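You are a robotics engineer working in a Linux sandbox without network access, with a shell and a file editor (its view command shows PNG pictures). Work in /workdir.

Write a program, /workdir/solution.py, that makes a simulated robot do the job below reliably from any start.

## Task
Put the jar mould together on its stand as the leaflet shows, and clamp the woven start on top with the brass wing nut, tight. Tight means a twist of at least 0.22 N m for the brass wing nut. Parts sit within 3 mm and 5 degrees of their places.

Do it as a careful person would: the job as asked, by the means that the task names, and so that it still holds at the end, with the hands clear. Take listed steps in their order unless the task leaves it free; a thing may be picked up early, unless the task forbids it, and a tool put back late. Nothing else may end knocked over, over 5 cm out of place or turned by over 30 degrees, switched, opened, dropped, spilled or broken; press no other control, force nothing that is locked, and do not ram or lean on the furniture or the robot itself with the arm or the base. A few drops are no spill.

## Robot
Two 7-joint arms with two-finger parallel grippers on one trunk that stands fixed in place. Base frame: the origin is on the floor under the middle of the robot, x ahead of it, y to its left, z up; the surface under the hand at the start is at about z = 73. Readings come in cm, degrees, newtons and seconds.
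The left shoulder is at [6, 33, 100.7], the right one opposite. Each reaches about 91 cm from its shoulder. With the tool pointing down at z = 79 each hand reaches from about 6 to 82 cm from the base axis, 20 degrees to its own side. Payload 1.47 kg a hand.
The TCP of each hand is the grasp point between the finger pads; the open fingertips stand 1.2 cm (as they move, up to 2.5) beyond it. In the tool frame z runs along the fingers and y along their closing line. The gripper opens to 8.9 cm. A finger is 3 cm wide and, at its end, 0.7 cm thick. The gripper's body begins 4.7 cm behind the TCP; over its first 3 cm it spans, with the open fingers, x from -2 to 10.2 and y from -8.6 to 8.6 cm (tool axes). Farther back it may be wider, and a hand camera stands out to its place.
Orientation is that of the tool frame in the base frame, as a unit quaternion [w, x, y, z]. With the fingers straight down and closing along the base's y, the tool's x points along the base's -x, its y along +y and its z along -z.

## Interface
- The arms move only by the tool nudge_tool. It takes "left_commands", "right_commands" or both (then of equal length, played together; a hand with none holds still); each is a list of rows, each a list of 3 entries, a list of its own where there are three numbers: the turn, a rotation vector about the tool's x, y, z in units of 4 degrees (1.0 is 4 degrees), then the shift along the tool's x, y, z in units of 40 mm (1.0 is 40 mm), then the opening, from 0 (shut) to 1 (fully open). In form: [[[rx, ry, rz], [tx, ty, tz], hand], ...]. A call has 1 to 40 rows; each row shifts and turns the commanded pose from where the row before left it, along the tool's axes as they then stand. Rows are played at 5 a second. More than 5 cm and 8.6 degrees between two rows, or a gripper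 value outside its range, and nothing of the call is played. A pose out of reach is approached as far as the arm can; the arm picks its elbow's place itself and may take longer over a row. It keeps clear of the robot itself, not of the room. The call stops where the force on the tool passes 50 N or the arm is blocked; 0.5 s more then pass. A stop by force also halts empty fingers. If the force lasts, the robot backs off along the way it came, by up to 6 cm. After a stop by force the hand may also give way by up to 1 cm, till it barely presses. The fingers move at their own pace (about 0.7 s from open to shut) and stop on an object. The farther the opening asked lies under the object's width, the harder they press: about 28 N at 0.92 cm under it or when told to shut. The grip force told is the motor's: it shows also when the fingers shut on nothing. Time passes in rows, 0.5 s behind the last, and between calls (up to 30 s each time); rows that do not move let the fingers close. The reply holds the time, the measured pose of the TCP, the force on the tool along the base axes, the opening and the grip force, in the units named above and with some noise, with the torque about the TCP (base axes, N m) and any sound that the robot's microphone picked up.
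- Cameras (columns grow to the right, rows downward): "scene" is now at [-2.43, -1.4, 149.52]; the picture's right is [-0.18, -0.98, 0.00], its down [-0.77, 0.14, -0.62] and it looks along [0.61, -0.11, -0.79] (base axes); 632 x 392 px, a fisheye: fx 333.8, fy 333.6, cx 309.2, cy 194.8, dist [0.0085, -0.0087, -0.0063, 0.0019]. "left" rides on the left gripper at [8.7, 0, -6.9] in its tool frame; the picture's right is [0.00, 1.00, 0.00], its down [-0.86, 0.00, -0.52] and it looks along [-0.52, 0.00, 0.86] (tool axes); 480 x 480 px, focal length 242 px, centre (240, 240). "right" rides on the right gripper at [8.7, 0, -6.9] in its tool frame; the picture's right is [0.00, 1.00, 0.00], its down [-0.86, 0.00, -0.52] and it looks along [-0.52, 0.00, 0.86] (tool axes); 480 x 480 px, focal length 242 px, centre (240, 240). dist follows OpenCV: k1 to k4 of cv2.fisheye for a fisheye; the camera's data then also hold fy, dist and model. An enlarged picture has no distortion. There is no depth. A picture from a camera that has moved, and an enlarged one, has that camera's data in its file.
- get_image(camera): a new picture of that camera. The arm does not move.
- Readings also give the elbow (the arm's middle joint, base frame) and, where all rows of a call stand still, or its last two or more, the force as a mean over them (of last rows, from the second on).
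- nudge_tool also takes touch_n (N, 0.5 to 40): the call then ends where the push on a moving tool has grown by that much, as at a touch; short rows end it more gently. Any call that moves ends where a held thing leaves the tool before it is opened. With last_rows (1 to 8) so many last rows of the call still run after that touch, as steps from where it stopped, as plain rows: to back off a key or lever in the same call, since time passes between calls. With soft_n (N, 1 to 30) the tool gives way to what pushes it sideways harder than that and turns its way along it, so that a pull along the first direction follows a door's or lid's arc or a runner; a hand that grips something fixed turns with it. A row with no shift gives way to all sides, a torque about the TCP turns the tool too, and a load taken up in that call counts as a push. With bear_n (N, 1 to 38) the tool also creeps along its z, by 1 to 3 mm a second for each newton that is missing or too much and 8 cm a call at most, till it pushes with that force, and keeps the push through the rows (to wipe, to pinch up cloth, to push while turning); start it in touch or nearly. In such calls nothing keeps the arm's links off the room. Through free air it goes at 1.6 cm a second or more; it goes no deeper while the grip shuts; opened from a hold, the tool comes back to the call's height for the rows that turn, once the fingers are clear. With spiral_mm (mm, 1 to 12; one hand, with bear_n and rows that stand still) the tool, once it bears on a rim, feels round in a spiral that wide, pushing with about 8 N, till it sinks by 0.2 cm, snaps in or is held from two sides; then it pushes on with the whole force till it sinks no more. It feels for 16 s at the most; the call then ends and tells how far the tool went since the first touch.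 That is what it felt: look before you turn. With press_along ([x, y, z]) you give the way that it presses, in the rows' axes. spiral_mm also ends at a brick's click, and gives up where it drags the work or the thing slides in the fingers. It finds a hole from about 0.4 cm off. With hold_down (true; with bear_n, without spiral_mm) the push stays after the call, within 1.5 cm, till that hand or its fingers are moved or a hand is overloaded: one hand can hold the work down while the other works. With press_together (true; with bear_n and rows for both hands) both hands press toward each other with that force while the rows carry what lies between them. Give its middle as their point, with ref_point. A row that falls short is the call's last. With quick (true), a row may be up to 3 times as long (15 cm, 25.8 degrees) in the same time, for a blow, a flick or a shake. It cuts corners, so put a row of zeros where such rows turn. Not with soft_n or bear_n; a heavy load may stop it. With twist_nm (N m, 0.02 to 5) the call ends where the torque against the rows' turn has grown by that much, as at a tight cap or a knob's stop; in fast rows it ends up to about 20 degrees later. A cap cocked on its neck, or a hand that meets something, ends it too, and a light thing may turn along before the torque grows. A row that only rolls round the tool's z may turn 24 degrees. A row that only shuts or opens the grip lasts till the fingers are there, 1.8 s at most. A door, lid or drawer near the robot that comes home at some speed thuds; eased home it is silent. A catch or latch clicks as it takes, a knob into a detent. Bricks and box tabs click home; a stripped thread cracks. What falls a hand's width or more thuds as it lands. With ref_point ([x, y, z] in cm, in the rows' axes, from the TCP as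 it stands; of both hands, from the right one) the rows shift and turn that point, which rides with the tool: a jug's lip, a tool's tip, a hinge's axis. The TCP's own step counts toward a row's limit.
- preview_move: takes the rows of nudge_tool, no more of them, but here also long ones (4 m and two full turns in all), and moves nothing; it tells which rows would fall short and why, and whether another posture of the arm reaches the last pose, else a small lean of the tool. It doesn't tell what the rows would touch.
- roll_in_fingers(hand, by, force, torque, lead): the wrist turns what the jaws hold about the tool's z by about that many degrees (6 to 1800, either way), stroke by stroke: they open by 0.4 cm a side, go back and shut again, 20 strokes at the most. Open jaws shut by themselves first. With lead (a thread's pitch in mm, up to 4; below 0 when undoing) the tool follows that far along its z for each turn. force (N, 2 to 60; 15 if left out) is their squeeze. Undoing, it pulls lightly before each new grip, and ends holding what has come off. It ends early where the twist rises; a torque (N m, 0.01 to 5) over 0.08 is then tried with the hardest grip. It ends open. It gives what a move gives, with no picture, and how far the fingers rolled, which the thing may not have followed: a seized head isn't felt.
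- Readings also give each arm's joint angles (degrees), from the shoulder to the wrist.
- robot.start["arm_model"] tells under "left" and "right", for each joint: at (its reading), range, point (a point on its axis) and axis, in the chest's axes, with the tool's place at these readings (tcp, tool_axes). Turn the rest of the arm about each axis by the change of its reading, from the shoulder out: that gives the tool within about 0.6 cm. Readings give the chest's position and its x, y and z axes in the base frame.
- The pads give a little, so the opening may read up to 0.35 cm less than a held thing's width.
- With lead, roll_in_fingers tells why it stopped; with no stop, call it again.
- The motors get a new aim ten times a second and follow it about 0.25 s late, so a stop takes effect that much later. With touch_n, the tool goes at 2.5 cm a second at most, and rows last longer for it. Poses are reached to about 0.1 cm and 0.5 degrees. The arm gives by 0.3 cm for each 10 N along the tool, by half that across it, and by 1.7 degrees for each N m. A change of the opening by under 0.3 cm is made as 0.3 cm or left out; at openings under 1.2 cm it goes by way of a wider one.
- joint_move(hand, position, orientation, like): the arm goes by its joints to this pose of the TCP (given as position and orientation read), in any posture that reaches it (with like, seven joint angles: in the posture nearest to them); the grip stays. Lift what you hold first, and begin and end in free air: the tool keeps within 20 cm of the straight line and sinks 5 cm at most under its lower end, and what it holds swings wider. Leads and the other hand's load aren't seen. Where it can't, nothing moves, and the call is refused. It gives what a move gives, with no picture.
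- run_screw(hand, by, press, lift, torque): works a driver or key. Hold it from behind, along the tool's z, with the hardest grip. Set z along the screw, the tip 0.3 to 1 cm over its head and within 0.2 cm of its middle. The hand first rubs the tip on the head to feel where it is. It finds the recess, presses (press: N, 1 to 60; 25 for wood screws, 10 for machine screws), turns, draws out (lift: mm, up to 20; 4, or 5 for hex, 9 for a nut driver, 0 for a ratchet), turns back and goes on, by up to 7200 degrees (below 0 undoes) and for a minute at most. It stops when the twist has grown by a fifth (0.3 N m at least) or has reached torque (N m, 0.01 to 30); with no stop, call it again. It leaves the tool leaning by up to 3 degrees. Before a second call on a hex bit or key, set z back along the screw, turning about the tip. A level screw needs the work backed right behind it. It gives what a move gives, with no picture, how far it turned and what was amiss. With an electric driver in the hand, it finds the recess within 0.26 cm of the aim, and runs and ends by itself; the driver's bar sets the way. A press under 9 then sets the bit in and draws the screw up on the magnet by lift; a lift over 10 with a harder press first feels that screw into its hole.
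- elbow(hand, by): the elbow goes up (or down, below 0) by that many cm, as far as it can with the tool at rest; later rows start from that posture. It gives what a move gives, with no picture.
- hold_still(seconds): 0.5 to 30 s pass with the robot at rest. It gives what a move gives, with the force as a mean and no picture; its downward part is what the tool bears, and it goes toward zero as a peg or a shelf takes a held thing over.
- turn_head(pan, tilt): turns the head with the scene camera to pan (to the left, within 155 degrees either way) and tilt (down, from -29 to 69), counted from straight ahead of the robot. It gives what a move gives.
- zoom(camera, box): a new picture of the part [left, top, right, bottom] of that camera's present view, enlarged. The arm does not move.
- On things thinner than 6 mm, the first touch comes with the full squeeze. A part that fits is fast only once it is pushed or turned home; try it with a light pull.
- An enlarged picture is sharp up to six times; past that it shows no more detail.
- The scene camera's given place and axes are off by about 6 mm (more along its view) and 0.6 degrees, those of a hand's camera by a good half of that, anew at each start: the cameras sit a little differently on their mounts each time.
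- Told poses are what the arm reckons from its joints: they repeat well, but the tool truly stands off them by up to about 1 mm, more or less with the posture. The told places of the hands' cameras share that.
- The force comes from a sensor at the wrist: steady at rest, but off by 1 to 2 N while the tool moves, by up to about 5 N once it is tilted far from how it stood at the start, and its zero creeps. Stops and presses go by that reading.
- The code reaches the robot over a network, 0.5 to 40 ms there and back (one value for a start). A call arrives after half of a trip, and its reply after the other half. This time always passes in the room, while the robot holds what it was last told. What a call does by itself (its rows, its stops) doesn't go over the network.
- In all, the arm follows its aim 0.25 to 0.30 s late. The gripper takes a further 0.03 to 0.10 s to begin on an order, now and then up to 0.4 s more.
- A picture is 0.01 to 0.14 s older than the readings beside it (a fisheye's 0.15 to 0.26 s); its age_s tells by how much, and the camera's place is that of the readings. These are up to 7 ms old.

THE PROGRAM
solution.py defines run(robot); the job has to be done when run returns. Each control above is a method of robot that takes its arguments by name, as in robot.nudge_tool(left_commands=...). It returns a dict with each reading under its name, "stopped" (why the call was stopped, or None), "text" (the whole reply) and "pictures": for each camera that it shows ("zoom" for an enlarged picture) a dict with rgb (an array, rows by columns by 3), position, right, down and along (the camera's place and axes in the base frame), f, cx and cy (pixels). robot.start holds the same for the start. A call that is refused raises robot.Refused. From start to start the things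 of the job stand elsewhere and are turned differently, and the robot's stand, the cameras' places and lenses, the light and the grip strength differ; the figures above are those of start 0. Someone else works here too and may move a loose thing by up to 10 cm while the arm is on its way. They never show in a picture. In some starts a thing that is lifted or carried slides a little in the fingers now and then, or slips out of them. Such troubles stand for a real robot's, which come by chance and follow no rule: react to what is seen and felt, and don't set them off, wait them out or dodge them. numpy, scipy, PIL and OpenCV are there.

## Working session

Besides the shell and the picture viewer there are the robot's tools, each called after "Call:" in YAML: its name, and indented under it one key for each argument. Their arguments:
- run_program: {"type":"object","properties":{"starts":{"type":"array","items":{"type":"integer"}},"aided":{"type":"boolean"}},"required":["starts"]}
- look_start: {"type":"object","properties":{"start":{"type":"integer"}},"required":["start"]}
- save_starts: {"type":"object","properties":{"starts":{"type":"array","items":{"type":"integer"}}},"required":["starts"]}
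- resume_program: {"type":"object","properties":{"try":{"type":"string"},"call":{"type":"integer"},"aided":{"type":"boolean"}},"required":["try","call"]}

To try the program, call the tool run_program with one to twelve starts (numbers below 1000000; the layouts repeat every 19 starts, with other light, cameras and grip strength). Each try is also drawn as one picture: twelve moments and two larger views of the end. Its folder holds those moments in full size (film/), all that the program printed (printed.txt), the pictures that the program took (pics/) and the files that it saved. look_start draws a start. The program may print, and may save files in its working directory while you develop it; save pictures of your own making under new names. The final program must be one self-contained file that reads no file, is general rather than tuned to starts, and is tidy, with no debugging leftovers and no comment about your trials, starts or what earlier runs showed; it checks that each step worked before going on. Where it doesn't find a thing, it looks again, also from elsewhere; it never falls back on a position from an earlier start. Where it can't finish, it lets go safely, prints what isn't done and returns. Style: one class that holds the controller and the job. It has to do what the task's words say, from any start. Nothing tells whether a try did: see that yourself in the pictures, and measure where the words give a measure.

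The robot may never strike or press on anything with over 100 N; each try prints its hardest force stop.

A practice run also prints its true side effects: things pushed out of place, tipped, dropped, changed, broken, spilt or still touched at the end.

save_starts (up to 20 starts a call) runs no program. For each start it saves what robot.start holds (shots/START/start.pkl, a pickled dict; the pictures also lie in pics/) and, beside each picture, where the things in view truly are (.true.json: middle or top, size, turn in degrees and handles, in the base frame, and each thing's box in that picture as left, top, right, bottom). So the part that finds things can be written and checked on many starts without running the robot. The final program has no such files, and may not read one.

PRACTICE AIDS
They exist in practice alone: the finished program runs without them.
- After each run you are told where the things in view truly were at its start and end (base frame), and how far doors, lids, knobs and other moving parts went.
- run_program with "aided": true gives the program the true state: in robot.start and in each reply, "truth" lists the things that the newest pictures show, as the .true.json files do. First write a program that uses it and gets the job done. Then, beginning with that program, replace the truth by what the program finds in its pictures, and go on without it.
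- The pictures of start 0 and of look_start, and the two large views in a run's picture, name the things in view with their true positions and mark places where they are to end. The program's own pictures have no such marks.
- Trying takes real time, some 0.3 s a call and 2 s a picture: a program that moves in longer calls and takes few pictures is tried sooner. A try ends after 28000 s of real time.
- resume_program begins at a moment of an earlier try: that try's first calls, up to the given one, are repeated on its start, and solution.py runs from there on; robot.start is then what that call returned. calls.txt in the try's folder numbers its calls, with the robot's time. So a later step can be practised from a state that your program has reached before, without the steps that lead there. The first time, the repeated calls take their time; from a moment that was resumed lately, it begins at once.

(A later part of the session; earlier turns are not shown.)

```bash
cd /workdir && ls src runs | tail -40 && wc -l src/* && cat build.sh && cat src/a_models.py
```

```text
014_start2
014_start3
014_start4
014_start6
014_start8
014_start9
015_start15
016_start15
017_start15
018_start15
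019_start15
020_start15
021_start0
022_start19
022_start20
022_start22
022_start24
022_start26
022_start28
022_start29
022_start31
022_start33
022_start34
022_start35
022_start37
023_start15
024_start15
025_start15
026_start1
026_start15
026_start9
027_start7
027_start9

src:
a_models.py
b_vision.py
c_arm.py
d_job.py
z_debug.py
  283 src/a_models.py
  349 src/b_vision.py
  294 src/c_arm.py
  798 src/d_job.py
  117 src/z_debug.py
 1841 total
#!/bin/bash
cd /workdir
if [ "$1" = final ]; then cat src/[a-y]_*.py > solution.py; else cat src/[a-z]_*.py > solution.py; fi
python3 -m py_compile solution.py && wc -l solution.py
"""Puts the jar mould together on its stand and clamps the woven start with the wing nut.

Every thing has a small 3-D model. It is found by matching the model's edges in pictures,
carried along a route that is checked against a height map, set down by touch and looked at
afterwards. Units are cm, degrees and newtons. A pose is a 4 x 4 matrix in the base frame.
"""
from collections import Counter
from contextlib import suppress
from types import SimpleNamespace as Record

import cv2
import numpy as np
from numpy.lib.stride_tricks import sliding_window_view
from numpy.linalg import inv, norm
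from scipy.spatial import ConvexHull
from scipy.spatial.transform import Rotation

X, Y, Z = np.eye(3)
HANDS = ('left', 'right')
FULL_GAP = 8.9


# ---------------------------------------------------------------- poses

def pose(at=(0, 0, 0), turn=(0, 0, 0)):
    """The pose with this place and this rotation vector."""
    T = np.eye(4)
    T[:3, :3] = Rotation.from_rotvec(np.radians(turn)).as_matrix()
    T[:3, 3] = at
    return T


def frame(x, y, z, at):
    """The pose, or the stack of poses, with these axes and this place."""
    top = np.stack(np.broadcast_arrays(x, y, z, at), -1)
    return np.concatenate([top, np.broadcast_to(np.eye(4)[3], top.shape[:-2] + (1, 4))], -2)


def apply(T, points):
    points = np.asarray(points, float)
    if points.ndim == 1:
        return T[..., :3, :3] @ points + T[..., :3, 3]
    return points @ np.swapaxes(T[..., :3, :3], -1, -2) + T[..., None, :3, 3]


def moved(T, shift):
    """The pose shifted along the base axes."""
    T = T.copy()
    T[..., :3, 3] += shift
    return T


def turned(T, turn, about):
    """The pose turned about a point, by a rotation vector in base axes."""
    return pose(about, turn) @ moved(T, -np.asarray(about))


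def turn_between(A, B):
    return np.degrees(Rotation.from_matrix(B[:3, :3] @ A[:3, :3].T).as_rotvec())


def unit(v):
    return v / (norm(v, axis=-1, keepdims=True) + 1e-12)


def dot(a, b):
    return (a * b).sum(-1)


def angle_between(a, b):
    return np.degrees(np.arccos(np.clip(dot(unit(a), unit(b)), -1, 1)))


def heading(angle):
    return np.array([np.cos(np.radians(angle)), np.sin(np.radians(angle)), 0])


def with_up(up):
    """The smallest turn that makes this direction of a thing point upward."""
    return pose(turn=unit(np.cross(up, Z)) * angle_between(np.asarray(up, float), Z))


# ---------------------------------------------------------------- shapes

def solid(corners):
    """A convex solid: its planes, its triangles and the creases between them."""
    corners = np.asarray(corners, float)
    hull = ConvexHull(corners)
    normals = hull.equations[:, :3]
    ends, one, other = map(np.array, zip(*[
        (np.delete(hull.simplices[i], k), normals[i], normals[j])
        for i, around in enumerate(hull.neighbors) for k, j in enumerate(around)
        if i < j and normals[i] @ normals[j] < 1 - 1e-7]))
    distinct = np.unique(hull.equations.round(4), axis=0, return_index=True)[1]
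    return Record(corners=corners, planes=hull.equations[distinct], ends=corners[ends],
                  triangles=corners[hull.simplices], one=one, other=other)


def box(xs, ys, zs):
    return solid([(x, y, z) for x in xs for y in ys for z in zs])


def ring(radius, z, angles=np.arange(0, 360, 10)):
    return np.array([radius * heading(a) + z * Z for a in angles])


def lathe(*profile):
    return solid(np.vstack([ring(radius, z) for radius, z in profile]))


def loop(points):
    return np.stack([points, np.roll(points, -1, 0)], 1)


def inside(body, points):
    return (points @ body.planes[:, :3].T + body.planes[:, 3] < 0).all(-1)


def hides(body, points, eye, shrink):
    """Which points the solid, made a little smaller, hides from the eye."""
    height = points @ body.planes[:, :3].T + body.planes[:, 3] + shrink
    slope = (eye - points) @ body.planes[:, :3].T + 1e-9
    crossing = -height / slope
    enters = np.where(slope < 0, crossing, 0).max(1).clip(0)
    return enters < np.where(slope > 0, crossing, 1).min(1).clip(None, 1)


def surface(bodies, spacing):
    """Points spread evenly over the solids."""
    triangles = np.vstack([body.triangles for body in bodies])
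    areas = norm(np.cross(*np.swapaxes(triangles[:, 1:] - triangles[:, :1], 0, 1)), axis=1) / 2
    chance = np.random.default_rng(0)
    chosen = chance.choice(len(areas), int(8 * areas.sum() / spacing ** 2), p=areas / areas.sum())
    points = (triangles[chosen] * chance.dirichlet((1, 1, 1), len(chosen))[..., None]).sum(1)
    points = np.vstack([body.corners for body in bodies] + [points])
    return points[np.unique(np.round(points / spacing), axis=0, return_index=True)[1]]


def model(name, colour, solids, lines=(), blocks=(), **facts):
    """A kind of thing. Solids and lines have edges to be seen; blocks only take up room."""
    ends, one, other = [np.zeros((0, 2, 3))], [np.zeros((0, 3))], [np.zeros((0, 3))]
    for body in solids:
        open_crease = np.ones(len(body.ends), bool)
        for neighbour in solids:
            if neighbour is not body:
                for side in (body.one - body.other, body.other - body.one):
                    open_crease &= ~inside(neighbour, body.ends.mean(1) + 0.03 * unit(side))
        ends.append(body.ends[open_crease])
        one.append(body.one[open_crease])
        other.append(body.other[open_crease])
    bodies = [*solids, *blocks]
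    corners = np.vstack([body.corners for body in bodies])
    centre = (corners.min(0) + corners.max(0)) / 2
    radius = norm(corners - centre, axis=1).max()
    return Record(name=name, colour=colour, bodies=bodies, centre=centre, radius=radius,
                  ends=np.vstack(ends), one=np.vstack(one), other=np.vstack(other),
                  lines=np.vstack([ends[0], *lines]), corners=corners,
                  cloud=surface(bodies, radius / 7), skin=surface(solids or blocks, radius / 7),
                  **{'rests': [Z], 'lying': (), 'symmetry': 1, 'fill': 0.4, **facts})


def pinch(closing, width, points, play=0.5, squeeze=0.92, cost=0.0, all_needed=False):
    """A way to hold a part: the jaws close along an axis on these points, or on many of them."""
    return Record(closing=closing, width=width, points=np.array(points), squeeze=squeeze, cost=cost,
                  gap=min(width + 2 * play, FULL_GAP), all_needed=all_needed)


def patch(one, other):
    """Points that fill the box between two corners."""
    shares = np.array(np.meshgrid(*[np.linspace(0, 1, 7)] * 3)).reshape(3, -1).T
    return np.unique(one + shares * np.subtract(other, one), axis=0)


def stave(name, colour, half, **facts):
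    """A sector of the jar. Its origin is where the tenon meets the foot; x points outward."""
    sin, cos = heading(half)[[1, 0]]

    def wedge(profile):
        corners = []
        for radius, z in profile:
            span = half - np.degrees(0.05 / radius)
            corners += [*ring(radius, z, np.linspace(-span, span, 11))]
            corners += [(2.45, side * (2.45 * sin - 0.05) / cos, z) for side in (-1, 1)]
        return solid(np.array(corners) - 3.8 * X)

    def across(radius, low, high, cost):
        x = radius * cos - 3.8
        return pinch(Y, 2 * (radius * sin - 0.05 * cos), patch((x, 0, low), (x, 0, high)), cost=cost)

    belly = zip((5.15, 5.68, 6.035, 6.22, 6.21, 6.0, 5.615, 5.1, 4.5), np.arange(9) * 1.25)
    return model(
        name, colour,
        [wedge(belly), wedge([(3.8, 10), (3.8, 11.75)]), box((-.48, .48), (-.48, .48), (-1.3, 0))],
        rests=[Z, X, -X, heading(160), heading(200), heading(90 - half), heading(half - 90)],
        lying=[X],
        pinches=[pinch(X, 1.36, patch((-.68, -.6, 10.1), (-.68, .6, 11.7)), play=0.4),
                 across(3.8, 10.1, 11.7, cost=0.8),
                 pinch(X, 3.77, patch((.54, -.4, 3.6), (.54, .4, 5.2)), cost=1.0),
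                 across(6.22, 3.6, 5.2, cost=0.8)], **facts)


def nut_wing(side):
    outline = ((.8, .3), (1.68, .55), (2.45, 1.62), (2.17, 2.31), (1.33, 2.1), (.8, 1.13))
    return solid([(side * x, y, z) for x, z in outline for y in (-.19, .19)])


# Colours are ranges of log(red / green) and log(green / blue), counted from those of the table.
WOOD = (0.3, 0.5), (0.08, 0.35)
REDWOOD = (0.5, 1.0), (0, 0.28)
BRASS = (0.15, 0.8), (0.47, 3)
PAPER = (0.15, 0.35), (-0.25, -0.05)
SOCKET_RADIUS = 3.8
STAND_HEIGHT = 3.45
HOLE_SPACING = 9.5

STAND = model(
    'stand', REDWOOD,
    [lathe((5.94, -3), (5.94, 0)), lathe((.375, 0), (.375, 13), (.27, 13.3))],
    lines=[loop(apply(pose(turn=a * Z), ring(.74, .01, (45, 135, 225, 315)) + SOCKET_RADIUS * X))
           for a in range(30, 360, 60)],
    blocks=[lathe((7.7, -STAND_HEIGHT), (7.7, -3))], symmetry=6, foot=STAND_HEIGHT)
RACK = model('rack', WOOD, [box((-3.2, 3.2), (-13.5, 13.5), (-1.7, 0)),
                            box((-3.5, 3.5), (-14.7, 14.7), (-2, -1.7))], symmetry=2, foot=2.0)
BOARD = model('board', WOOD, [box((-2.5, 2.5), (-7.5, 7.5), (0, .75))], symmetry=2, foot=0.0)
PEG = model('peg', WOOD, [lathe((1, -1.45), (1, -.05)), lathe((.4, -.05), (.4, 1))])
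LEAFLET = model('leaflet', PAPER, [solid([
    (x, y, z) for x, z in ((-9.6, 0), (9.6, 0), (4.9, 26.5), (5.1, 26.5)) for y in (-21.9, 21.9)])],
    foot=0.0)

# For a part, foot is the height of its origin over the table where it is laid out, and way lists
# the offsets (outward, upward) from its place by which it comes in. The fingers need room for it
# down to the height slack. Below the height caught it is guided, and slides home when let go.
WIDE = stave('wide stave', WOOD, 39, foot=2.0, way=[(0, 2.9)], slack=0.4, caught=0.9)
NARROW = stave('narrow stave', REDWOOD, 21, foot=2.0, way=[(4.6, 2.9), (0.1, 2.0)],
               slack=0.9, caught=1.1)
CORE = model(
    'core', WOOD,
    [lathe((1.9, 0), (2.35, 1.5), (2.35, 9.65)), lathe((1.2, 9.65), (1.2, 11.85))],
    lines=[loop(ring(.46, 11.86))], rests=[Z, X], lying=[X], symmetry=24,
    pinches=[pinch(Y, 2.35, patch((0, 0, 9.9), (0, 0, 11.8)), play=0.6),
             pinch(Y, 4.7, patch((0, 0, 5), (0, 0, 7.5)), play=0.7, cost=1.0)],
    foot=0.0, way=[(0, 14.9)], slack=2.6, caught=6.0)
HOOP = model(
    'hoop', BRASS, [],
    lines=[loop(ring(radius, z)) for radius in (3.86, 4.15) for z in (0, 1.6)],
    blocks=[solid(np.vstack([ring(radius, z, (a, a + 10, a + 20))
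                             for radius in (3.9, 4.15) for z in (0, 1.6)]))
            for a in range(0, 360, 20)],
    rests=[Z, X], symmetry=24,
    pinches=[pinch(Y, 8.27, patch((0, 0, .2), (0, 0, 1.5)), squeeze=0.6),
             pinch(Y, 0.55, patch((-.3, 3.87, .2), (.3, 3.87, 1.5)), play=0.6, cost=2.0)],
    foot=0.0, way=[(0, 5.0)], slack=0.7, caught=1.1)
DISC = model(
    'woven start', None, [], lines=[loop(ring(radius, .3)) for radius in (2.74, .48)],
    blocks=[lathe((2.6, 0), (2.78, .3))], symmetry=24, fill=0.85,
    pinches=[pinch(Y, 5.6, patch((0, 0, 0), (0, 0, .3)), squeeze=0.3)],
    foot=2.2, way=[(0, 6.6)], slack=0.7, caught=0.9)
NUT = model(
    'wing nut', BRASS, [lathe((.94, 0), (.94, 1.14)), nut_wing(1), nut_wing(-1)],
    lines=[loop(ring(.42, z)) for z in (-.01, 1.15)],
    rests=[Z, Y, heading(72), heading(108), unit(Y - 0.5 * Z), unit(0.3 * Y - Z)],
    lying=[heading(72)], symmetry=2,
    pinches=[pinch(Y, 0.4, patch((-1.3, 0, 1.4), (1.3, 0, 2.0)), play=0.7),
             *(pinch(heading(a), 4.9 * heading(a)[0] + .3 * abs(heading(a)[1]),
                     [(-2.45, 0, 1.62), (2.45, 0, 1.62)], squeeze=0.4, cost=0.5, all_needed=True)
               for a in (0, -9, 9, -18, 18))],
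    foot=0.75, way=[(0, 3.0)], slack=0.0, caught=0.17)


def centre_of(thing):
    return apply(thing.pose, thing.kind.centre)


def resting_poses(kind, ups, step):
    """Every distinct way for a kind to rest at the origin with one of these directions up."""
    poses = []
    for up in ups:
        T = with_up(up)
        T[2, 3] = -apply(T, kind.corners[kind.corners[:, 2] >= 0])[:, 2].min()
        span = 360 / kind.symmetry if abs(up[2]) > 0.999 else 360
        poses += [pose(turn=a * Z) @ T for a in np.arange(0, span - step / 2 if span > 20 else 1, step)]
    return poses
```

```bash
cd /workdir && cat src/b_vision.py
```

```text
# ---------------------------------------------------------------- pictures

# Brightness and two differences of colour; the colours count more, so that shadows count less.
CHANNELS = np.array([[.33, .33, .33], [1, -1, 0], [0, .7, -.7]], np.float32)


def make_view(picture, camera, mount, error, fingers):
    """A picture made ready for matching. error is the camera's correction in its mount's axes."""
    rgb = picture['rgb'].astype(np.float32)
    logs = np.log(cv2.GaussianBlur(rgb, (0, 0), 1.5) + 6)
    tint = logs[..., :2] - logs[..., 1:]
    green = (tint[..., 0] < -0.08) & (tint[..., 1] > -0.05)
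    table = np.median(tint[green], axis=0) if green.mean() > 0.01 else np.array([-0.25, 0.12])
    return Record(image=cv2.GaussianBlur(np.sqrt(rgb) @ CHANNELS.T, (0, 0), 0.8), tint=tint - table,
                  told=camera_pose(picture), f=picture['f'], size=np.array(rgb.shape[1::-1]),
                  middle=np.array([picture['cx'], picture['cy']]), camera=camera, mount=mount,
                  error=error, nudge=np.zeros(6), fingers=fingers, likeness={})


def camera_pose(picture):
    return frame(*(np.array(picture[key], float) for key in ('right', 'down', 'along', 'position')))


def eye_of(view):
    error = view.error + view.nudge
    return view.mount @ pose(error[:3], error[3:]) @ inv(view.mount) @ view.told


def project(view, points):
    local = apply(inv(eye_of(view)), points)
    return view.middle + view.f * local[..., :2] / np.maximum(local[..., 2:], 0.5)


def ray_point(view, pixels, z):
    """Where the rays through pixels are at the height z."""
    eye = eye_of(view)
    rays = (pixels - view.middle) / view.f @ eye[:3, :2].T + eye[:3, 2]
    return eye[:3, 3] + rays * (z - eye[2, 3]) / np.minimum(rays[..., 2:], -0.05)


def pixels_per_cm(view, point):
    return view.f / max(apply(inv(eye_of(view)), point)[2], 1)


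def in_picture(view, pixels):
    return ((pixels > 3) & (pixels < view.size - 4)).all(-1)


def most_central(views, point):
    return min(views, key=lambda view: norm(project(view, point) / view.size - 0.5))


def sample(image, pixels):
    return cv2.remap(image, pixels.astype(np.float32), None, cv2.INTER_LINEAR,
                     borderMode=cv2.BORDER_REPLICATE)


def likeness(kind, view, point):
    """How like a kind each pixel looks, from 0 to 1: by its colour or, if it has none, its stripes."""
    if kind.name not in view.likeness:
        if kind.colour is None:
            window = np.ones((int(0.8 * pixels_per_cm(view, point)) | 1,) * 2)
            light, dark = (cv2.morphologyEx(view.image[..., 0], operation, window)
                           for operation in (cv2.MORPH_CLOSE, cv2.MORPH_OPEN))
            amount = (7.5 - 10 * dark / (light + 1)).clip(0, 1)
        else:
            off = (view.tint - view.tint.clip(*np.transpose(kind.colour))) / 0.05
            amount = np.exp(-0.5 * dot(off, off))
        view.likeness[kind.name] = amount.astype(np.float32)
    return view.likeness[kind.name]


def shows_table(view, points):
    """At which points a view shows the bare table."""
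    pixels = project(view, points)
    return in_picture(view, pixels) & (abs(sample(view.tint, pixels)).max(-1) < 0.12)


def in_sight(thing, points, eye, others):
    """Which of these points of a thing none of the others hides from the eye."""
    seen = np.ones(len(points), bool)
    line = centre_of(thing) - eye
    for other in others:
        aside = centre_of(other) - eye
        aside -= line * np.clip(aside @ line / (line @ line), 0, 1)
        if other is not thing and norm(aside) < other.kind.radius + thing.kind.radius:
            local = apply(inv(other.pose), np.vstack([eye, points]))
            for body in other.kind.bodies:
                seen &= ~hides(body, local[1:], local[0], other.kind.radius / 60)
    return seen


def facing(kind, points, eye):
    """Which of these points the thing itself does not hide, all in its own frame."""
    return ~np.any([hides(body, points, eye, 0.02) for body in kind.bodies], axis=0)


def outline(thing, view, others, count):
    """About so many points on the edges that a thing shows in a view."""
    kind, eye = thing.kind, eye_of(view)[:3, 3]
    local = apply(inv(thing.pose), eye)
    sight = local - kind.ends[:, 0]
    one, other = dot(kind.one, sight) > 0, dot(kind.other, sight) > 0
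    rims, creases = kind.ends[one != other], kind.ends[one & other & (dot(kind.one, kind.other) < .8)]
    ends = np.vstack([creases, rims, kind.lines])
    along = ends[:, 1] - ends[:, 0]
    total = np.cumsum(norm(along, axis=1))
    marks = (np.arange(count) + 0.5) * total[-1] / count
    which = np.searchsorted(total, marks)
    points = ends[which, 1] - unit(along[which]) * (total[which] - marks)[:, None]
    shown = facing(kind, points, local)
    points, which = apply(thing.pose, points[shown]), which[shown]
    planes = unit(np.cross(along[which] @ thing.pose[:3, :3].T, points - eye))
    pixels, beside = project(view, np.array([points, points + 0.01 * planes]))
    ahead = unit(project(view, points + 0.01 * along[which] @ thing.pose[:3, :3].T) - pixels)
    normals = ahead[:, ::-1] * (1, -1)
    seen = in_picture(view, pixels) & in_sight(thing, points, eye, others + view.fingers)
    return Record(points=points[seen], pixels=pixels[seen], normals=normals[seen],
                  planes=(planes * 0.01 / (dot(beside - pixels, normals)[:, None] + 1e-9))[seen],
                  weights=np.where(which[seen] < len(creases), 0.4, 1.0), share=seen.mean())


def skin_pixels(thing, view, others):
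    """Pixels on the surface that a thing shows in a view."""
    kind, eye = thing.kind, eye_of(view)[:3, 3]
    points = kind.skin[::len(kind.skin) // 120 + 1]
    points = apply(thing.pose, points[facing(kind, points, apply(inv(thing.pose), eye))])
    pixels = project(view, points)
    return pixels[in_picture(view, pixels) & in_sight(thing, points, eye, others + view.fingers)]


def edge_offsets(view, edges, reach):
    """How many pixels across each edge point the picture has an edge, and where it has one."""
    steps = np.arange(-reach - 1.5, reach + 1.6, 0.5)
    across = edges.pixels[:, None] + steps[:, None] * edges.normals[:, None]
    tangents = edges.normals[:, None, ::-1] * (1, -1)
    profiles = sum(sample(view.image, across + side * tangents) for side in (-1.5, 0, 1.5)) / 3
    slopes = norm(profiles[:, 2:] - profiles[:, :-2], axis=2)
    before, here, after, steps = slopes[:, :-2], slopes[:, 1:-1], slopes[:, 2:], steps[2:-2]
    peaks = (here >= before) & (here > after) & (here > 0.14)
    best = (peaks * np.minimum(here, 0.8) * np.exp(-(steps / reach) ** 2)).argmax(1)
    chosen = np.arange(len(best)), best
    bend = (before - 2 * here + after)[chosen] - 1e-9
    return steps[best] + 0.25 * (before - after)[chosen] / bend, peaks[chosen]


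def quality(thing, view, others):
    """How well a view bears out a thing's pose and colour, from 0 to 1."""
    edges, skin = outline(thing, view, others, 240), skin_pixels(thing, view, others)
    if len(edges.pixels) < 12 or len(skin) < 4:
        return 0.0
    near = max(1.2, thing.kind.radius * pixels_per_cm(view, centre_of(thing)) / 70)
    offsets, found = edge_offsets(view, edges, 2 * near)
    support = np.average(found & (abs(offsets) < near), weights=edges.weights)
    colour = sample(likeness(thing.kind, view, centre_of(thing)), skin[None]).mean()
    return support * min(1, colour / thing.kind.fill) * min(1, edges.share / 0.4)


def belief(thing, shift, turn, axes=np.eye(4)):
    """That a thing is where it is thought to be, give or take so much along and about these axes."""
    spread = np.concatenate([np.broadcast_to(shift, 3), np.broadcast_to(turn, 3)])
    both = np.kron(np.eye(2), axes[:3, :3])
    return Record(thing=thing, pose=thing.pose, firmness=both @ np.diag(spread ** -2.0) @ both.T)


def fit(beliefs, views, others, shares=(0.1, 0.05, 0.025, 0.012), wobble=0.001, cameras=()):
    """Moves things onto the edges in the views, looking less far for an edge in each round.

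    Each view's own camera may shift and turn by about wobble, and the named cameras' errors are
    worked out as well.
    """
    corrections = [view.nudge for view in views]
    corrections += [next(v.error for v in views if v.camera == camera) for camera in cameras]
    spreads = [wobble] * len(views) + [0.6] * len(cameras)
    count = len(beliefs) + len(corrections)
    slots = [slice(6 * i, 6 * i + 6) for i in range(count)]
    for share in shares:
        rows, offsets, widths = [np.zeros((0, 6 * count))], [[]], [[]]
        for view in views:
            for slot, thing in zip(slots, (b.thing for b in beliefs)):
                size = thing.kind.radius * pixels_per_cm(view, centre_of(thing))
                edges = outline(thing, view, others, int(np.clip(3 * size, 60, 400)))
                if len(edges.pixels) < 6:
                    continue
                reach = np.clip(share * size, 1.5 + 25 * share, 2 + 160 * share)
                offset, found = edge_offsets(view, edges, reach)
                points, planes = edges.points[found], edges.planes[found]
                planes = planes / dot(planes, planes)[:, None]
                row = np.zeros((len(points), 6 * count))
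                row[:, slot] = np.c_[planes, np.radians(np.cross(points - centre_of(thing), planes))]
                axes, lever = view.mount[:3, :3], points - view.mount[:3, 3]
                for other, correction in zip(slots[len(beliefs):], corrections):
                    if correction is view.nudge or correction is view.error:
                        row[:, other] = -np.c_[planes @ axes, np.radians(np.cross(lever, planes)) @ axes]
                rows.append(row)
                offsets.append(offset[found])
                widths.append(np.full(len(points), reach / 3))
        rows, offsets, widths = map(np.concatenate, (rows, offsets, widths))
        firmness, drift = np.zeros((6 * count, 6 * count)), np.zeros(6 * count)
        for slot, b in zip(slots, beliefs):
            firmness[slot, slot] = b.firmness
            drift[slot] = np.r_[centre_of(b.thing) - apply(b.pose, b.thing.kind.centre),
                                turn_between(b.pose, b.thing.pose)]
        for slot, correction, spread in zip(slots[len(beliefs):], corrections, spreads):
            firmness[slot, slot], drift[slot] = np.eye(6) / spread ** 2, correction
        step = np.zeros(6 * count)
        for _ in range(5):
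            weights = 0.25 / (widths ** 2 + (offsets - rows @ step) ** 2)
            step = np.linalg.solve(rows.T @ (rows * weights[:, None]) + firmness,
                                   rows.T @ (weights * offsets) - firmness @ drift)
        for slot, thing in zip(slots, (b.thing for b in beliefs)):
            thing.pose = moved(turned(thing.pose, step[slot][3:], centre_of(thing)), step[slot][:3])
        for slot, correction in zip(slots[len(beliefs):], corrections):
            correction += step[slot]


def edge_maps(view, middle, half, scale):
    """Around a pixel, at a reduced scale: how clear an edge runs in each of eight directions."""
    steps = np.arange(-half, half + 1) / scale
    pixels = middle + np.stack(np.meshgrid(steps, steps), -1)
    image = sample(cv2.GaussianBlur(view.image, (0, 0), 0.45 / scale), pixels)
    down, right = np.gradient(image, axis=(0, 1))
    total = dot(down, down) + dot(right, right) + 0.18 ** 2
    maps = []
    for cos, sin, _ in map(heading, np.arange(8) * 22.5):
        slope = cos * right + sin * down
        clear = (dot(slope, slope) / total).astype(np.float32) ** 3
        maps.append(cv2.GaussianBlur(cv2.dilate(clear, np.ones((2, 2))), (0, 0), 1.0))
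    return np.array(maps) - 0.7 * np.mean(maps, axis=0), pixels


def map_windows(maps, pixels, layers, reach):
    """For points given from the maps' middle, the maps' values at every shift within reach."""
    windows = sliding_window_view(maps, (2 * reach + 1,) * 2, axis=(1, 2))
    u, v = np.clip(np.round(pixels + maps.shape[1] // 2 - reach), 0, windows.shape[1] - 1).astype(int).T
    return windows[layers, v, u]


def directions(normals):
    return np.round(np.degrees(np.arctan2(normals[:, 1], normals[:, 0])) / 22.5).astype(int) % 8


def match(kind, poses, view, others, within):
    """Slides each pose sideways, within so many cm, to where it suits a view best; best first."""
    centre = np.mean([apply(T, kind.centre) for T in poses], axis=0)
    middle, per_cm = project(view, centre), pixels_per_cm(view, centre)
    scale = min(1.0, 36 / (kind.radius * per_cm))
    reach = int(within * per_cm * scale) + 1
    maps, pixels = edge_maps(view, middle, reach + int(1.5 * kind.radius * per_cm * scale), scale)
    colour = sample(likeness(kind, view, centre), pixels)[None]
    matches = []
    for T in poses:
        thing = Record(kind=kind, pose=T)
        edges, skin = outline(thing, view, others, 110), skin_pixels(thing, view, others)
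        if len(edges.pixels) < 10 or len(skin) < 4:
            continue
        scores = map_windows(maps, (edges.pixels - middle) * scale, directions(edges.normals), reach)
        scores = np.tensordot(edges.weights, scores, 1) / (edges.weights.sum() + 8)
        scores += 2 * kind.fill ** 2 * map_windows(colour, (skin - middle) * scale, 0, reach).mean(0)
        shift = (np.array(np.unravel_index(scores.argmax(), scores.shape))[::-1] - reach) / scale
        old = centre_of(thing)
        new = ray_point(view, project(view, old) + shift, old[2])
        matches.append((scores.max(), moved(T, new - old)))
    return sorted(matches, key=lambda m: -m[0])


def line_up(view, things):
    """Turns a view's camera until the things' edges fall on the picture's, all at once."""
    edges = [outline(thing, view, things, 120) for thing in things]
    pixels, normals = (np.vstack([getattr(e, key) for e in edges]) for key in ('pixels', 'normals'))
    scale, reach = min(1, 240 / view.f), 24
    maps, _ = edge_maps(view, view.size / 2, reach + int(view.size.max() * scale / 2), scale)
    scores = map_windows(maps, (pixels - view.size / 2) * scale, directions(normals), reach).sum(0)
    down, right = (np.array(np.unravel_index(scores.argmax(), scores.shape)) - reach) / scale
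    view.nudge[3:] += np.degrees([down / view.f, -right / view.f, 0])


def coloured_spots(kind, view, others, area, count):
    """The pixels over an area around which a view shows most of a kind's colour, unexplained."""
    table = area.corners[:, 2].mean()
    middle = ray_point(view, view.size / 2, table + 2)
    amount = likeness(kind, view, middle).copy()
    for other in [other for other in others if looks_alike(kind, other.kind)] + view.fingers:
        for body in other.kind.bodies:
            pixels = project(view, apply(other.pose, body.corners)).clip(-3000, 3000)
            hull = cv2.convexHull(pixels.round().astype(np.int32))
            cv2.polylines(cv2.fillConvexPoly(amount, hull, 0), [hull], True, 0, 7)
    amount = cv2.resize(amount, None, fx=.25, fy=.25, interpolation=cv2.INTER_AREA)
    pixels = 4 * np.stack(np.indices(amount.shape)[::-1], -1) + 1.5
    amount *= inside(area, ray_point(view, pixels, table))
    size = kind.radius * pixels_per_cm(view, middle)
    amount, spots = cv2.GaussianBlur(amount, (0, 0), size / 7), []
    for _ in range(count):
        _, most, _, (column, row) = cv2.minMaxLoc(amount)
        if most < 0.03:
            break
        spots.append(pixels[row, column])
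        cv2.circle(amount, (column, row), int(size / 4) + 1, 0, -1)
    return spots


def looks_alike(kind, other):
    return (other is LEAFLET or other.colour is kind.colour
            or {kind.colour, other.colour} == {WOOD, REDWOOD})


def bare_table(views, table):
    """A grid of places on the table, and which of them the views show bare."""
    places = np.moveaxis(np.mgrid[10:110, -90:90, table:table + 0.5][..., 0], 0, -1)
    bare = np.any([shows_table(view, places) for view in views], axis=0).astype(np.uint8)
    _, patches = cv2.connectedComponents(cv2.morphologyEx(bare, cv2.MORPH_OPEN, np.ones((3, 3))))
    return places, patches == np.bincount(patches[bare > 0], minlength=2)[1:].argmax() + 1


def overlap(thing, other):
    """Whether two things would be in the same place."""
    points = apply(inv(other.pose) @ thing.pose, (thing.kind.cloud + thing.kind.centre) / 2)
    return (np.any([inside(body, points) for body in other.kind.bodies], axis=0).mean() > 0.5
            and thing.kind is not RACK)


def sightings(kind, view, others, places, poses, within, tries=4):
    """Fits of a kind near these places (on what it would rest), each with its quality; best first."""
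    matches = []
    for place in places:
        around = [moved(T, place - apply(T, kind.centre) * (1, 1, 0)) for T in poses]
        matches += match(kind, around, view, others, within)[:tries]
    found = []
    for _, T in sorted(matches, key=lambda m: -m[0])[:3 * tries]:
        thing = Record(kind=kind, pose=T)
        fit([belief(thing, (2, 2, 0.6), (4, 4, 10))], [view], others)
        if not any(overlap(thing, other) for other in others):
            found.append((quality(thing, view, others), thing.pose))
    return sorted(found, key=lambda f: -f[0])


def landing(view, pixel, maps, height):
    """Where the ray through a pixel first comes within a height of whatever stands there."""
    ray = np.linspace(ray_point(view, pixel, maps.min() + 22), ray_point(view, pixel, maps.min()), 200)
    return ray[np.argmax(room(maps, 0, ray) < height)]


def crossing(views, points):
    """The point nearest to the lines from each view's eye through its point."""
    eyes = np.array([eye_of(view)[:3, 3] for view in views])
    across = np.array([np.eye(3) - np.outer(ray, ray) for ray in unit(points - eyes)])
    return np.linalg.solve(across.sum(0) + 1e-3 * np.eye(3),
                           np.einsum('nij,nj', across, points) + 1e-3 * np.mean(points, 0))
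```

```bash
cd /workdir && cat src/c_arm.py
```

```text
# ---------------------------------------------------------------- the arms and the room they need

SIDE = {'left': 1, 'right': -1}
SHOULDER = {hand: np.array([6, 33 * side, 100.7]) for hand, side in SIDE.items()}
WRIST_BACK, WRIST_OFFSET, ARM_LENGTH = 24.7, 7.6, 64.9
MOST_TILT, MOST_ROLL = 92, 158
STAND_OFF = 1.5           # how far from a part the fingertips come to rest
HAND_CAMERA = frame(Y, (-0.857, 0, -0.515), (-0.515, 0, 0.857), (8.7, 0, -6.9))    # in the tool frame

CELL = 0.2
MAP_CORNER, MAP_SHAPE = np.array([0, -100]), (600, 1000)
LEEWAYS = ((0, 0.03), (0.6, 0.6), (1.2, 1.4), (2.4, 3.0))    # sideways and upward, by level

HAND_BODY = surface([box((-2.2, 3.2), (-5.2, 5.2), (-16, -4.7)), box((-5.5, -2), (-1.5, 1.5), (-12.5, -8)),
                     box((8, 11), (-1.4, 1.4), (-10, -6.4)), box((3, 8), (-.5, .5), (-12, -9)),
                     lathe((4, -22), (4, -16))], 1.8)


def tip_reach(gap):
    """How far the fingertips stand beyond the TCP; they swing forward as they shut."""
    return np.sqrt(5.5 ** 2 - (np.asarray(gap) / 2 - 0.9) ** 2) - 3.0


def finger_points(gap, width):
    """Points, in the tool frame, on the room that the fingers sweep in shutting from gap to width."""
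    tip, inner, outer = tip_reach(width), width / 2 + 0.1, gap / 2
    section = [(inner, tip), ((inner + outer) / 2 + 0.35, tip), (outer + 0.7, tip),
               (inner, tip - 1.2), (outer + 1.3, tip - 1.2), (outer + 1.3, tip - 2.8),
               (outer + 1.3, tip - 4.4)]
    knuckle, elbow = 5.5 + 0.35 * gap, -3.6 - 0.37 * gap
    linkage = [(knuckle, elbow), ((knuckle + outer + 1.3) / 2, (elbow + tip - 4.4) / 2)]
    return np.array([(x, side * y, z) for side in (-1, 1)
                     for xs, corners in ((np.linspace(-1.55, 1.55, 6), section), ((-1, 1), linkage))
                     for x in xs for y, z in corners])


def finger_things(tool, gap):
    """The fingers as things that hide others from the hand's camera."""
    things = []
    for side in (-1, 1):
        inner, outer = side * gap / 2, side * (gap / 2 + 1.4)
        bodies = [box((-1.7, 1.7), (inner, outer), (-5, tip_reach(gap) + 0.1)),
                  box((-1.3, 1.3), (inner, side * 9), (-7, -2.5)),
                  box((-2, 3.3), (0, side * 9), (-9, -4.6))]
        things.append(Record(pose=tool, kind=Record(bodies=bodies, centre=np.zeros(3), radius=5.0)))
    return things


def arm_state(hand, at, axis):
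    """For tool places and directions: how many cm of reach are left, and the forearm's direction."""
    out = at - WRIST_BACK * axis - SHOULDER[hand]
    along = dot(out, axis)
    across = norm(out - along[..., None] * axis, axis=-1)
    spare = ARM_LENGTH - np.hypot(across - WRIST_OFFSET, along)
    elbow = np.sqrt(spare.clip(0, 30))[..., None] * np.array([0, 2.8 * SIDE[hand], 3.0])
    return spare, unit(out - elbow)


def coordinates(hand, T):
    """Place, lean and roll of a tool. The roll is 0 in the middle of the last joint's range."""
    axis = T[..., :3, 2]
    _, forearm = arm_state(hand, T[..., :3, 3], axis)
    roll = -np.degrees(np.arctan2(dot(forearm, T[..., :3, 1]), dot(forearm, T[..., :3, 0])))
    lean = unit(axis[..., :2]) * np.radians(angle_between(axis, -Z))[..., None]
    return np.concatenate([T[..., :3, 3], lean, roll[..., None]], -1)


def tool_at(hand, c):
    """The tool poses with these coordinates."""
    tilt = norm(c[..., 3:5], axis=-1, keepdims=True)
    axis = np.concatenate([np.sin(tilt) * unit(c[..., 3:5]), -np.cos(tilt)], -1)
    _, forearm = arm_state(hand, c[..., :3], axis)
    sideways, roll = unit(np.cross(axis, forearm)), np.radians(c[..., 5:])
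    x = np.cos(roll) * np.cross(sideways, axis) + np.sin(roll) * sideways
    return frame(x, np.cross(axis, x), axis, c[..., :3])


def distance(a, b):
    """About how far the hand's outer parts move between two sets of coordinates."""
    change = a - b
    return norm(change[..., :3], axis=-1) + 15 * norm(change[..., 3:5], axis=-1) + 0.15 * abs(change[..., 5])


def between(a, b, step):
    return np.linspace(a, b, int(distance(a, b) / step) + 2)[1:]


def strain(hand, T, least_spare=0.8):
    """What tool poses cost the arm; infinite where it cannot take them."""
    at, axis = T[..., :3, 3], T[..., :3, 2]
    spare, forearm = arm_state(hand, at, axis)
    tilt, bend = angle_between(axis, -Z), angle_between(axis, forearm)
    roll = abs(coordinates(hand, T)[..., 5])
    cost = ((tilt / 32) ** 2 + 0.3 * (3 - spare).clip(0) + (roll - 120).clip(0) / 30
            + (45 - bend).clip(0) / 10 + (bend - 125).clip(0) / 10)
    able = ((spare > least_spare) & (spare < 47) & (tilt < MOST_TILT) & (roll < MOST_ROLL)
            & (bend > 22) & (at[..., 0] - WRIST_BACK * axis[..., 0] > 14))
    return np.where(able, cost, np.inf)


def height_maps(things, table):
    """The height of whatever stands at each place, widened and raised by each level's leeway."""
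    heights = np.full(MAP_SHAPE, table, np.float32)
    for thing in things:
        for body in thing.kind.bodies:
            corners = (apply(thing.pose, body.corners)[:, :2] - MAP_CORNER) / CELL
            low = corners.min(0).clip(0, MAP_SHAPE).astype(int)
            high = (corners.max(0) + 2).clip(0, MAP_SHAPE).astype(int)
            window = slice(low[0], high[0]), slice(low[1], high[1])
            cells = np.moveaxis(np.mgrid[window], 0, -1) * CELL + MAP_CORNER
            planes = body.planes @ inv(thing.pose)
            rise = np.where(abs(planes[:, 2]) < 1e-6, 1e-6, planes[:, 2])
            level = -(cells @ planes[:, :2].T + planes[:, 3]) / rise
            top, bottom = level[..., rise > 0].min(-1), level[..., rise < 0].max(-1)
            heights[window] = np.maximum(heights[window], np.where(top >= bottom, top, table))
    sizes = [2 * round(sideways / CELL) + 1 for sideways, _ in LEEWAYS]
    return np.array([cv2.dilate(heights, cv2.getStructuringElement(cv2.MORPH_ELLIPSE, (size, size)))
                     + upward for size, (_, upward) in zip(sizes, LEEWAYS)])


def room(maps, level, points):
    """How high points are over a level's map."""
    cells = ((points[..., :2] - MAP_CORNER) / CELL + 0.5).clip(0, np.subtract(MAP_SHAPE, 1)).astype(int)
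    return points[..., 2] - maps[level, cells[..., 0], cells[..., 1]]


def least_room(maps, level, poses, points):
    """For each of a stack of poses, the least room under a set of points that rides with it."""
    to_cells = np.diag([1 / CELL, 1 / CELL, 1, 1])[:3] @ pose((*(CELL / 2 - MAP_CORNER), 0))
    rows = np.swapaxes(to_cells @ poses, 0, 1).astype(np.float32)
    i, j, z = rows @ np.c_[points, np.ones(len(points))].T.astype(np.float32)
    cells = i.clip(0, MAP_SHAPE[0] - 1).astype(np.int32) + np.int32(MAP_SHAPE[0] * level)[..., None]
    cells = cells * MAP_SHAPE[1] + j.clip(0, MAP_SHAPE[1] - 1).astype(np.int32)
    return (z - maps.take(cells)).min(1)


def is_free(maps, level, hand, tools, points):
    """For a stack of tool poses: whether these points of fingers and load, the hand and the arm have room."""
    level = np.broadcast_to(level, len(tools))
    free = least_room(maps, level, tools, points) > 0
    left = np.flatnonzero(free)
    for chunk in np.array_split(left, len(left) // 300 + 1):
        T = tools[chunk]
        _, forearm = arm_state(hand, T[:, :3, 3], T[:, :3, 2])
        link = unit(forearm - dot(forearm, T[:, :3, 2])[:, None] * T[:, :3, 2])
        wrist = apply(T, -WRIST_BACK * Z)
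        arm = np.stack([wrist - offset * link - back * forearm for offset, back in (
            (0, 0), (4, 0), (8, 0), (8, 4), (8, 8), (8, 12), (8, 16))], 1)
        free[chunk] = ((least_room(maps, level[chunk].clip(1), T, HAND_BODY) > 0)
                       & (room(maps, 3, arm).min(1) > 4))
    return free


def waypoints(ends):
    """Coordinates that a route may pass: round each end, and scattered between the ends."""
    chance, count = np.random.default_rng(0), 700
    around = np.vstack([ring(5, z, range(0, 360, 45)) for z in (1, 5)]
                       + [z * Z for z in (2, 5, 9, 14, 20)])
    progress = chance.uniform(-0.15, 1.15, (count, 1)) + np.outer(chance.normal(0, 0.3, count),
                                                                  (0, 0, 0, 1, 1, 1))
    scatter = chance.normal(0, (9, 9, 7, 0.1, 0.1, 8), (count, 6)) * chance.uniform(0.1, 1.3, (count, 1))
    scatter[:, 2] = abs(scatter[:, 2])
    return np.vstack([end + np.c_[around, 0 * around] for end in ends]
                     + [ends[0] + progress.clip(0, 1) * (ends[1] - ends[0]) + scatter])


def find_route(maps, hand, start, goal, gap, load, wish):
    """Closely spaced tool poses from start to goal, or None.

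    Away from its ends the route keeps the leeway of the level wished for. A load is carried low.
    """
    ends, points = coordinates(hand, np.array([start, goal])), np.vstack([finger_points(gap, gap), load])
    levels = [is_free(maps, np.arange(4), hand, np.array([T] * 4), points).sum() - 1 for T in (start, goal)]

    def passable(c):
        tools, near = tool_at(hand, c), distance(c[:, None], ends)
        level = (levels + near / 4.5).min(1).clip(0, wish).astype(int)
        able = np.isfinite(strain(hand, tools, 0.4)) | (near[:, 0] < 5)
        return able & (is_free(maps, level, hand, tools, points) | (near.min(1) < 0.8))

    nodes = waypoints(ends)
    nodes = np.vstack([ends[0], nodes[passable(nodes)][:250], ends[1]])
    lengths = distance(nodes[:, None], nodes) + 3
    if len(load):
        height = least_room(maps, np.zeros(len(nodes)), tool_at(hand, nodes), load)
        lengths *= 1 + (height[:, None] + height).clip(0) / 40
    ahead, cost, came_from = 1.4 * lengths[-1], np.full(len(nodes), np.inf), {}
    cost[0], lengths[:, 0] = 0, np.inf
    for _ in range(2500):
        offers = cost[:, None] + lengths + ahead
        i, j = np.unravel_index(offers.argmin(), offers.shape)
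        if np.isinf(offers[i, j]):
            break
        if all(passable(between(nodes[i], nodes[j], step)).all() for step in (3.0, 0.8)):
            cost[j], came_from[j] = cost[i] + lengths[i, j], i
            lengths[:, j] = np.inf
        elif j < len(nodes) - 1:
            ahead[j] += 3
        lengths[i, j] = np.inf
        if np.isfinite(cost[-1]):
            legs = []
            while j:
                legs.insert(0, between(nodes[came_from[j]], nodes[j], 2.6))
                j = came_from[j]
            return tool_at(hand, np.vstack([part for leg in legs for part in (leg, leg[-1])]))
    return None


def rows_through(start, poses, opening, step, turn):
    """Rows for nudge_tool that lead from a pose through others in straight lines."""
    rows = []
    for goal in poses:
        shift, rotation = goal[:3, 3] - start[:3, 3], turn_between(start, goal)
        count = int(max(norm(shift) / step, norm(rotation) / turn)) + 1
        for k in range(count):
            axes = pose(turn=rotation * k / count)[:3, :3] @ start[:3, :3]
            rows.append([(rotation @ axes / count / 4).tolist(), (shift @ axes / count / 4).tolist(),
                         float(opening)])
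        start = goal
    return rows


# ---------------------------------------------------------------- grips

def list_grips(kind):
    """All the sound ways to hold a kind of part, as tool poses in the part's frame, with their costs."""
    cloud, found = surface(kind.bodies, 0.2), []
    asides, depths = (a.ravel() for a in np.meshgrid(np.arange(-2, 3) * 0.55, np.arange(0.1, 1.7, 0.13)))
    for family, way in enumerate(kind.pinches):
        middle, tip = way.points.mean(0), tip_reach(way.width)
        for lean in (0, 10, -10, 20, -20, 30, -30, 45, -45, 58, -58, 75, -75, 90, -90):
            approach = apply(pose(turn=lean * way.closing), -Z)
            base = frame(np.cross(way.closing, approach), way.closing, approach, middle)
            points, contacts = apply(inv(base), cloud), apply(inv(base), way.points)
            beside = points[(abs(points[:, 1]) > way.width / 2 + 0.12) & (abs(points[:, 1]) < way.gap / 2 + 1.4)]
            for aside, depth in zip(asides, depths):
                inward = np.minimum(1.45 - abs(contacts[:, 0] - aside), depth - contacts[:, 2])
                covered = (np.min if way.all_needed else np.mean)((0.3 + 1.6 * inward).clip(0, 1))
                blocked = ((abs(beside[:, 0] - aside) < 1.62) & (beside[:, 2] < depth + 0.1)).any()
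                if covered < 0.3 or blocked or points[:, 2].min() < depth - tip - 4.2:
                    continue
                tool = base @ pose((aside, 0, depth - tip))
                cost = way.cost + 4 * (1 - covered) ** 2 + 0.15 * abs(aside) + 0.1 * abs(depth - 0.8)
                within = points[(abs(points[:, 0] - aside) < 2) & (abs(points[:, 1]) < way.gap / 2 + 1)]
                for flip in (0, 180) if kind.symmetry == 1 or middle[1] else (0,):
                    found.append((tool @ pose(turn=flip * Z), cost, way.width, way.gap,
                                  depth - within[:, 2].min(), way.squeeze, 1000 * family + 5 * lean + flip // 180,
                                  lean == 0 and abs(aside) < 0.1 and family == 0))
    keys = 'tool', 'cost', 'width', 'gap', 'depth', 'squeeze', 'group', 'plain'
    return Record(**dict(zip(keys, map(np.array, zip(*found)))))


def twins(kind, T):
    """The poses in which a part looks the same as in this one."""
    return np.array([T @ pose(turn=a * Z) for a in np.arange(kind.symmetry) * 360 / kind.symmetry])


def grip_costs(maps, hand, grips, poses, manner):
    """What it costs to have each grip on a part in each of these poses; by grip and pose.

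    The hand must be able to come and go along its axis, and to take the part along its way.
    """
    costs = strain(hand, poses @ grips.tool[:, None])
    for width, gap in np.unique(np.c_[grips.width, grips.gap], axis=0):
        fingers = finger_points(gap, width)
        rows, columns = np.nonzero(np.isfinite(costs) & (grips.width[:, None] == width))
        tools = poses[columns] @ grips.tool[rows]
        back = -tools[:, :3, 2] * (grips.depth[rows, None] + STAND_OFF)
        shifts = [manner.slack * Z + share * back for share in (0, 0.5, 1)]
        shifts += [offset_from(poses[columns], offset) for offset in manner.way]
        cost = costs[rows, columns]
        for shift in shifts:
            left = np.flatnonzero(np.isfinite(cost))
            T = moved(tools[left], shift[left])
            cost[left] = np.where(is_free(maps, 0, hand, T, fingers),
                                  np.maximum(cost[left], strain(hand, T)), np.inf)
        for level in (0, 1):
            cost += 0.4 * (least_room(maps, level, tools, fingers) < 0)
        costs[rows, columns] = cost
    return costs


def offset_from(T, offset):
    """A step of a part's way in base axes: so far along the part's x, and so high."""
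    return offset[0] * T[..., :3, 0] + offset[1] * Z


def best_of_groups(grips, costs):
    """Which grip of each sort is the cheapest."""
    order = np.argsort(costs)
    order = order[np.isfinite(costs[order])]
    return order[np.unique(grips.group[order], return_index=True)[1]]
```

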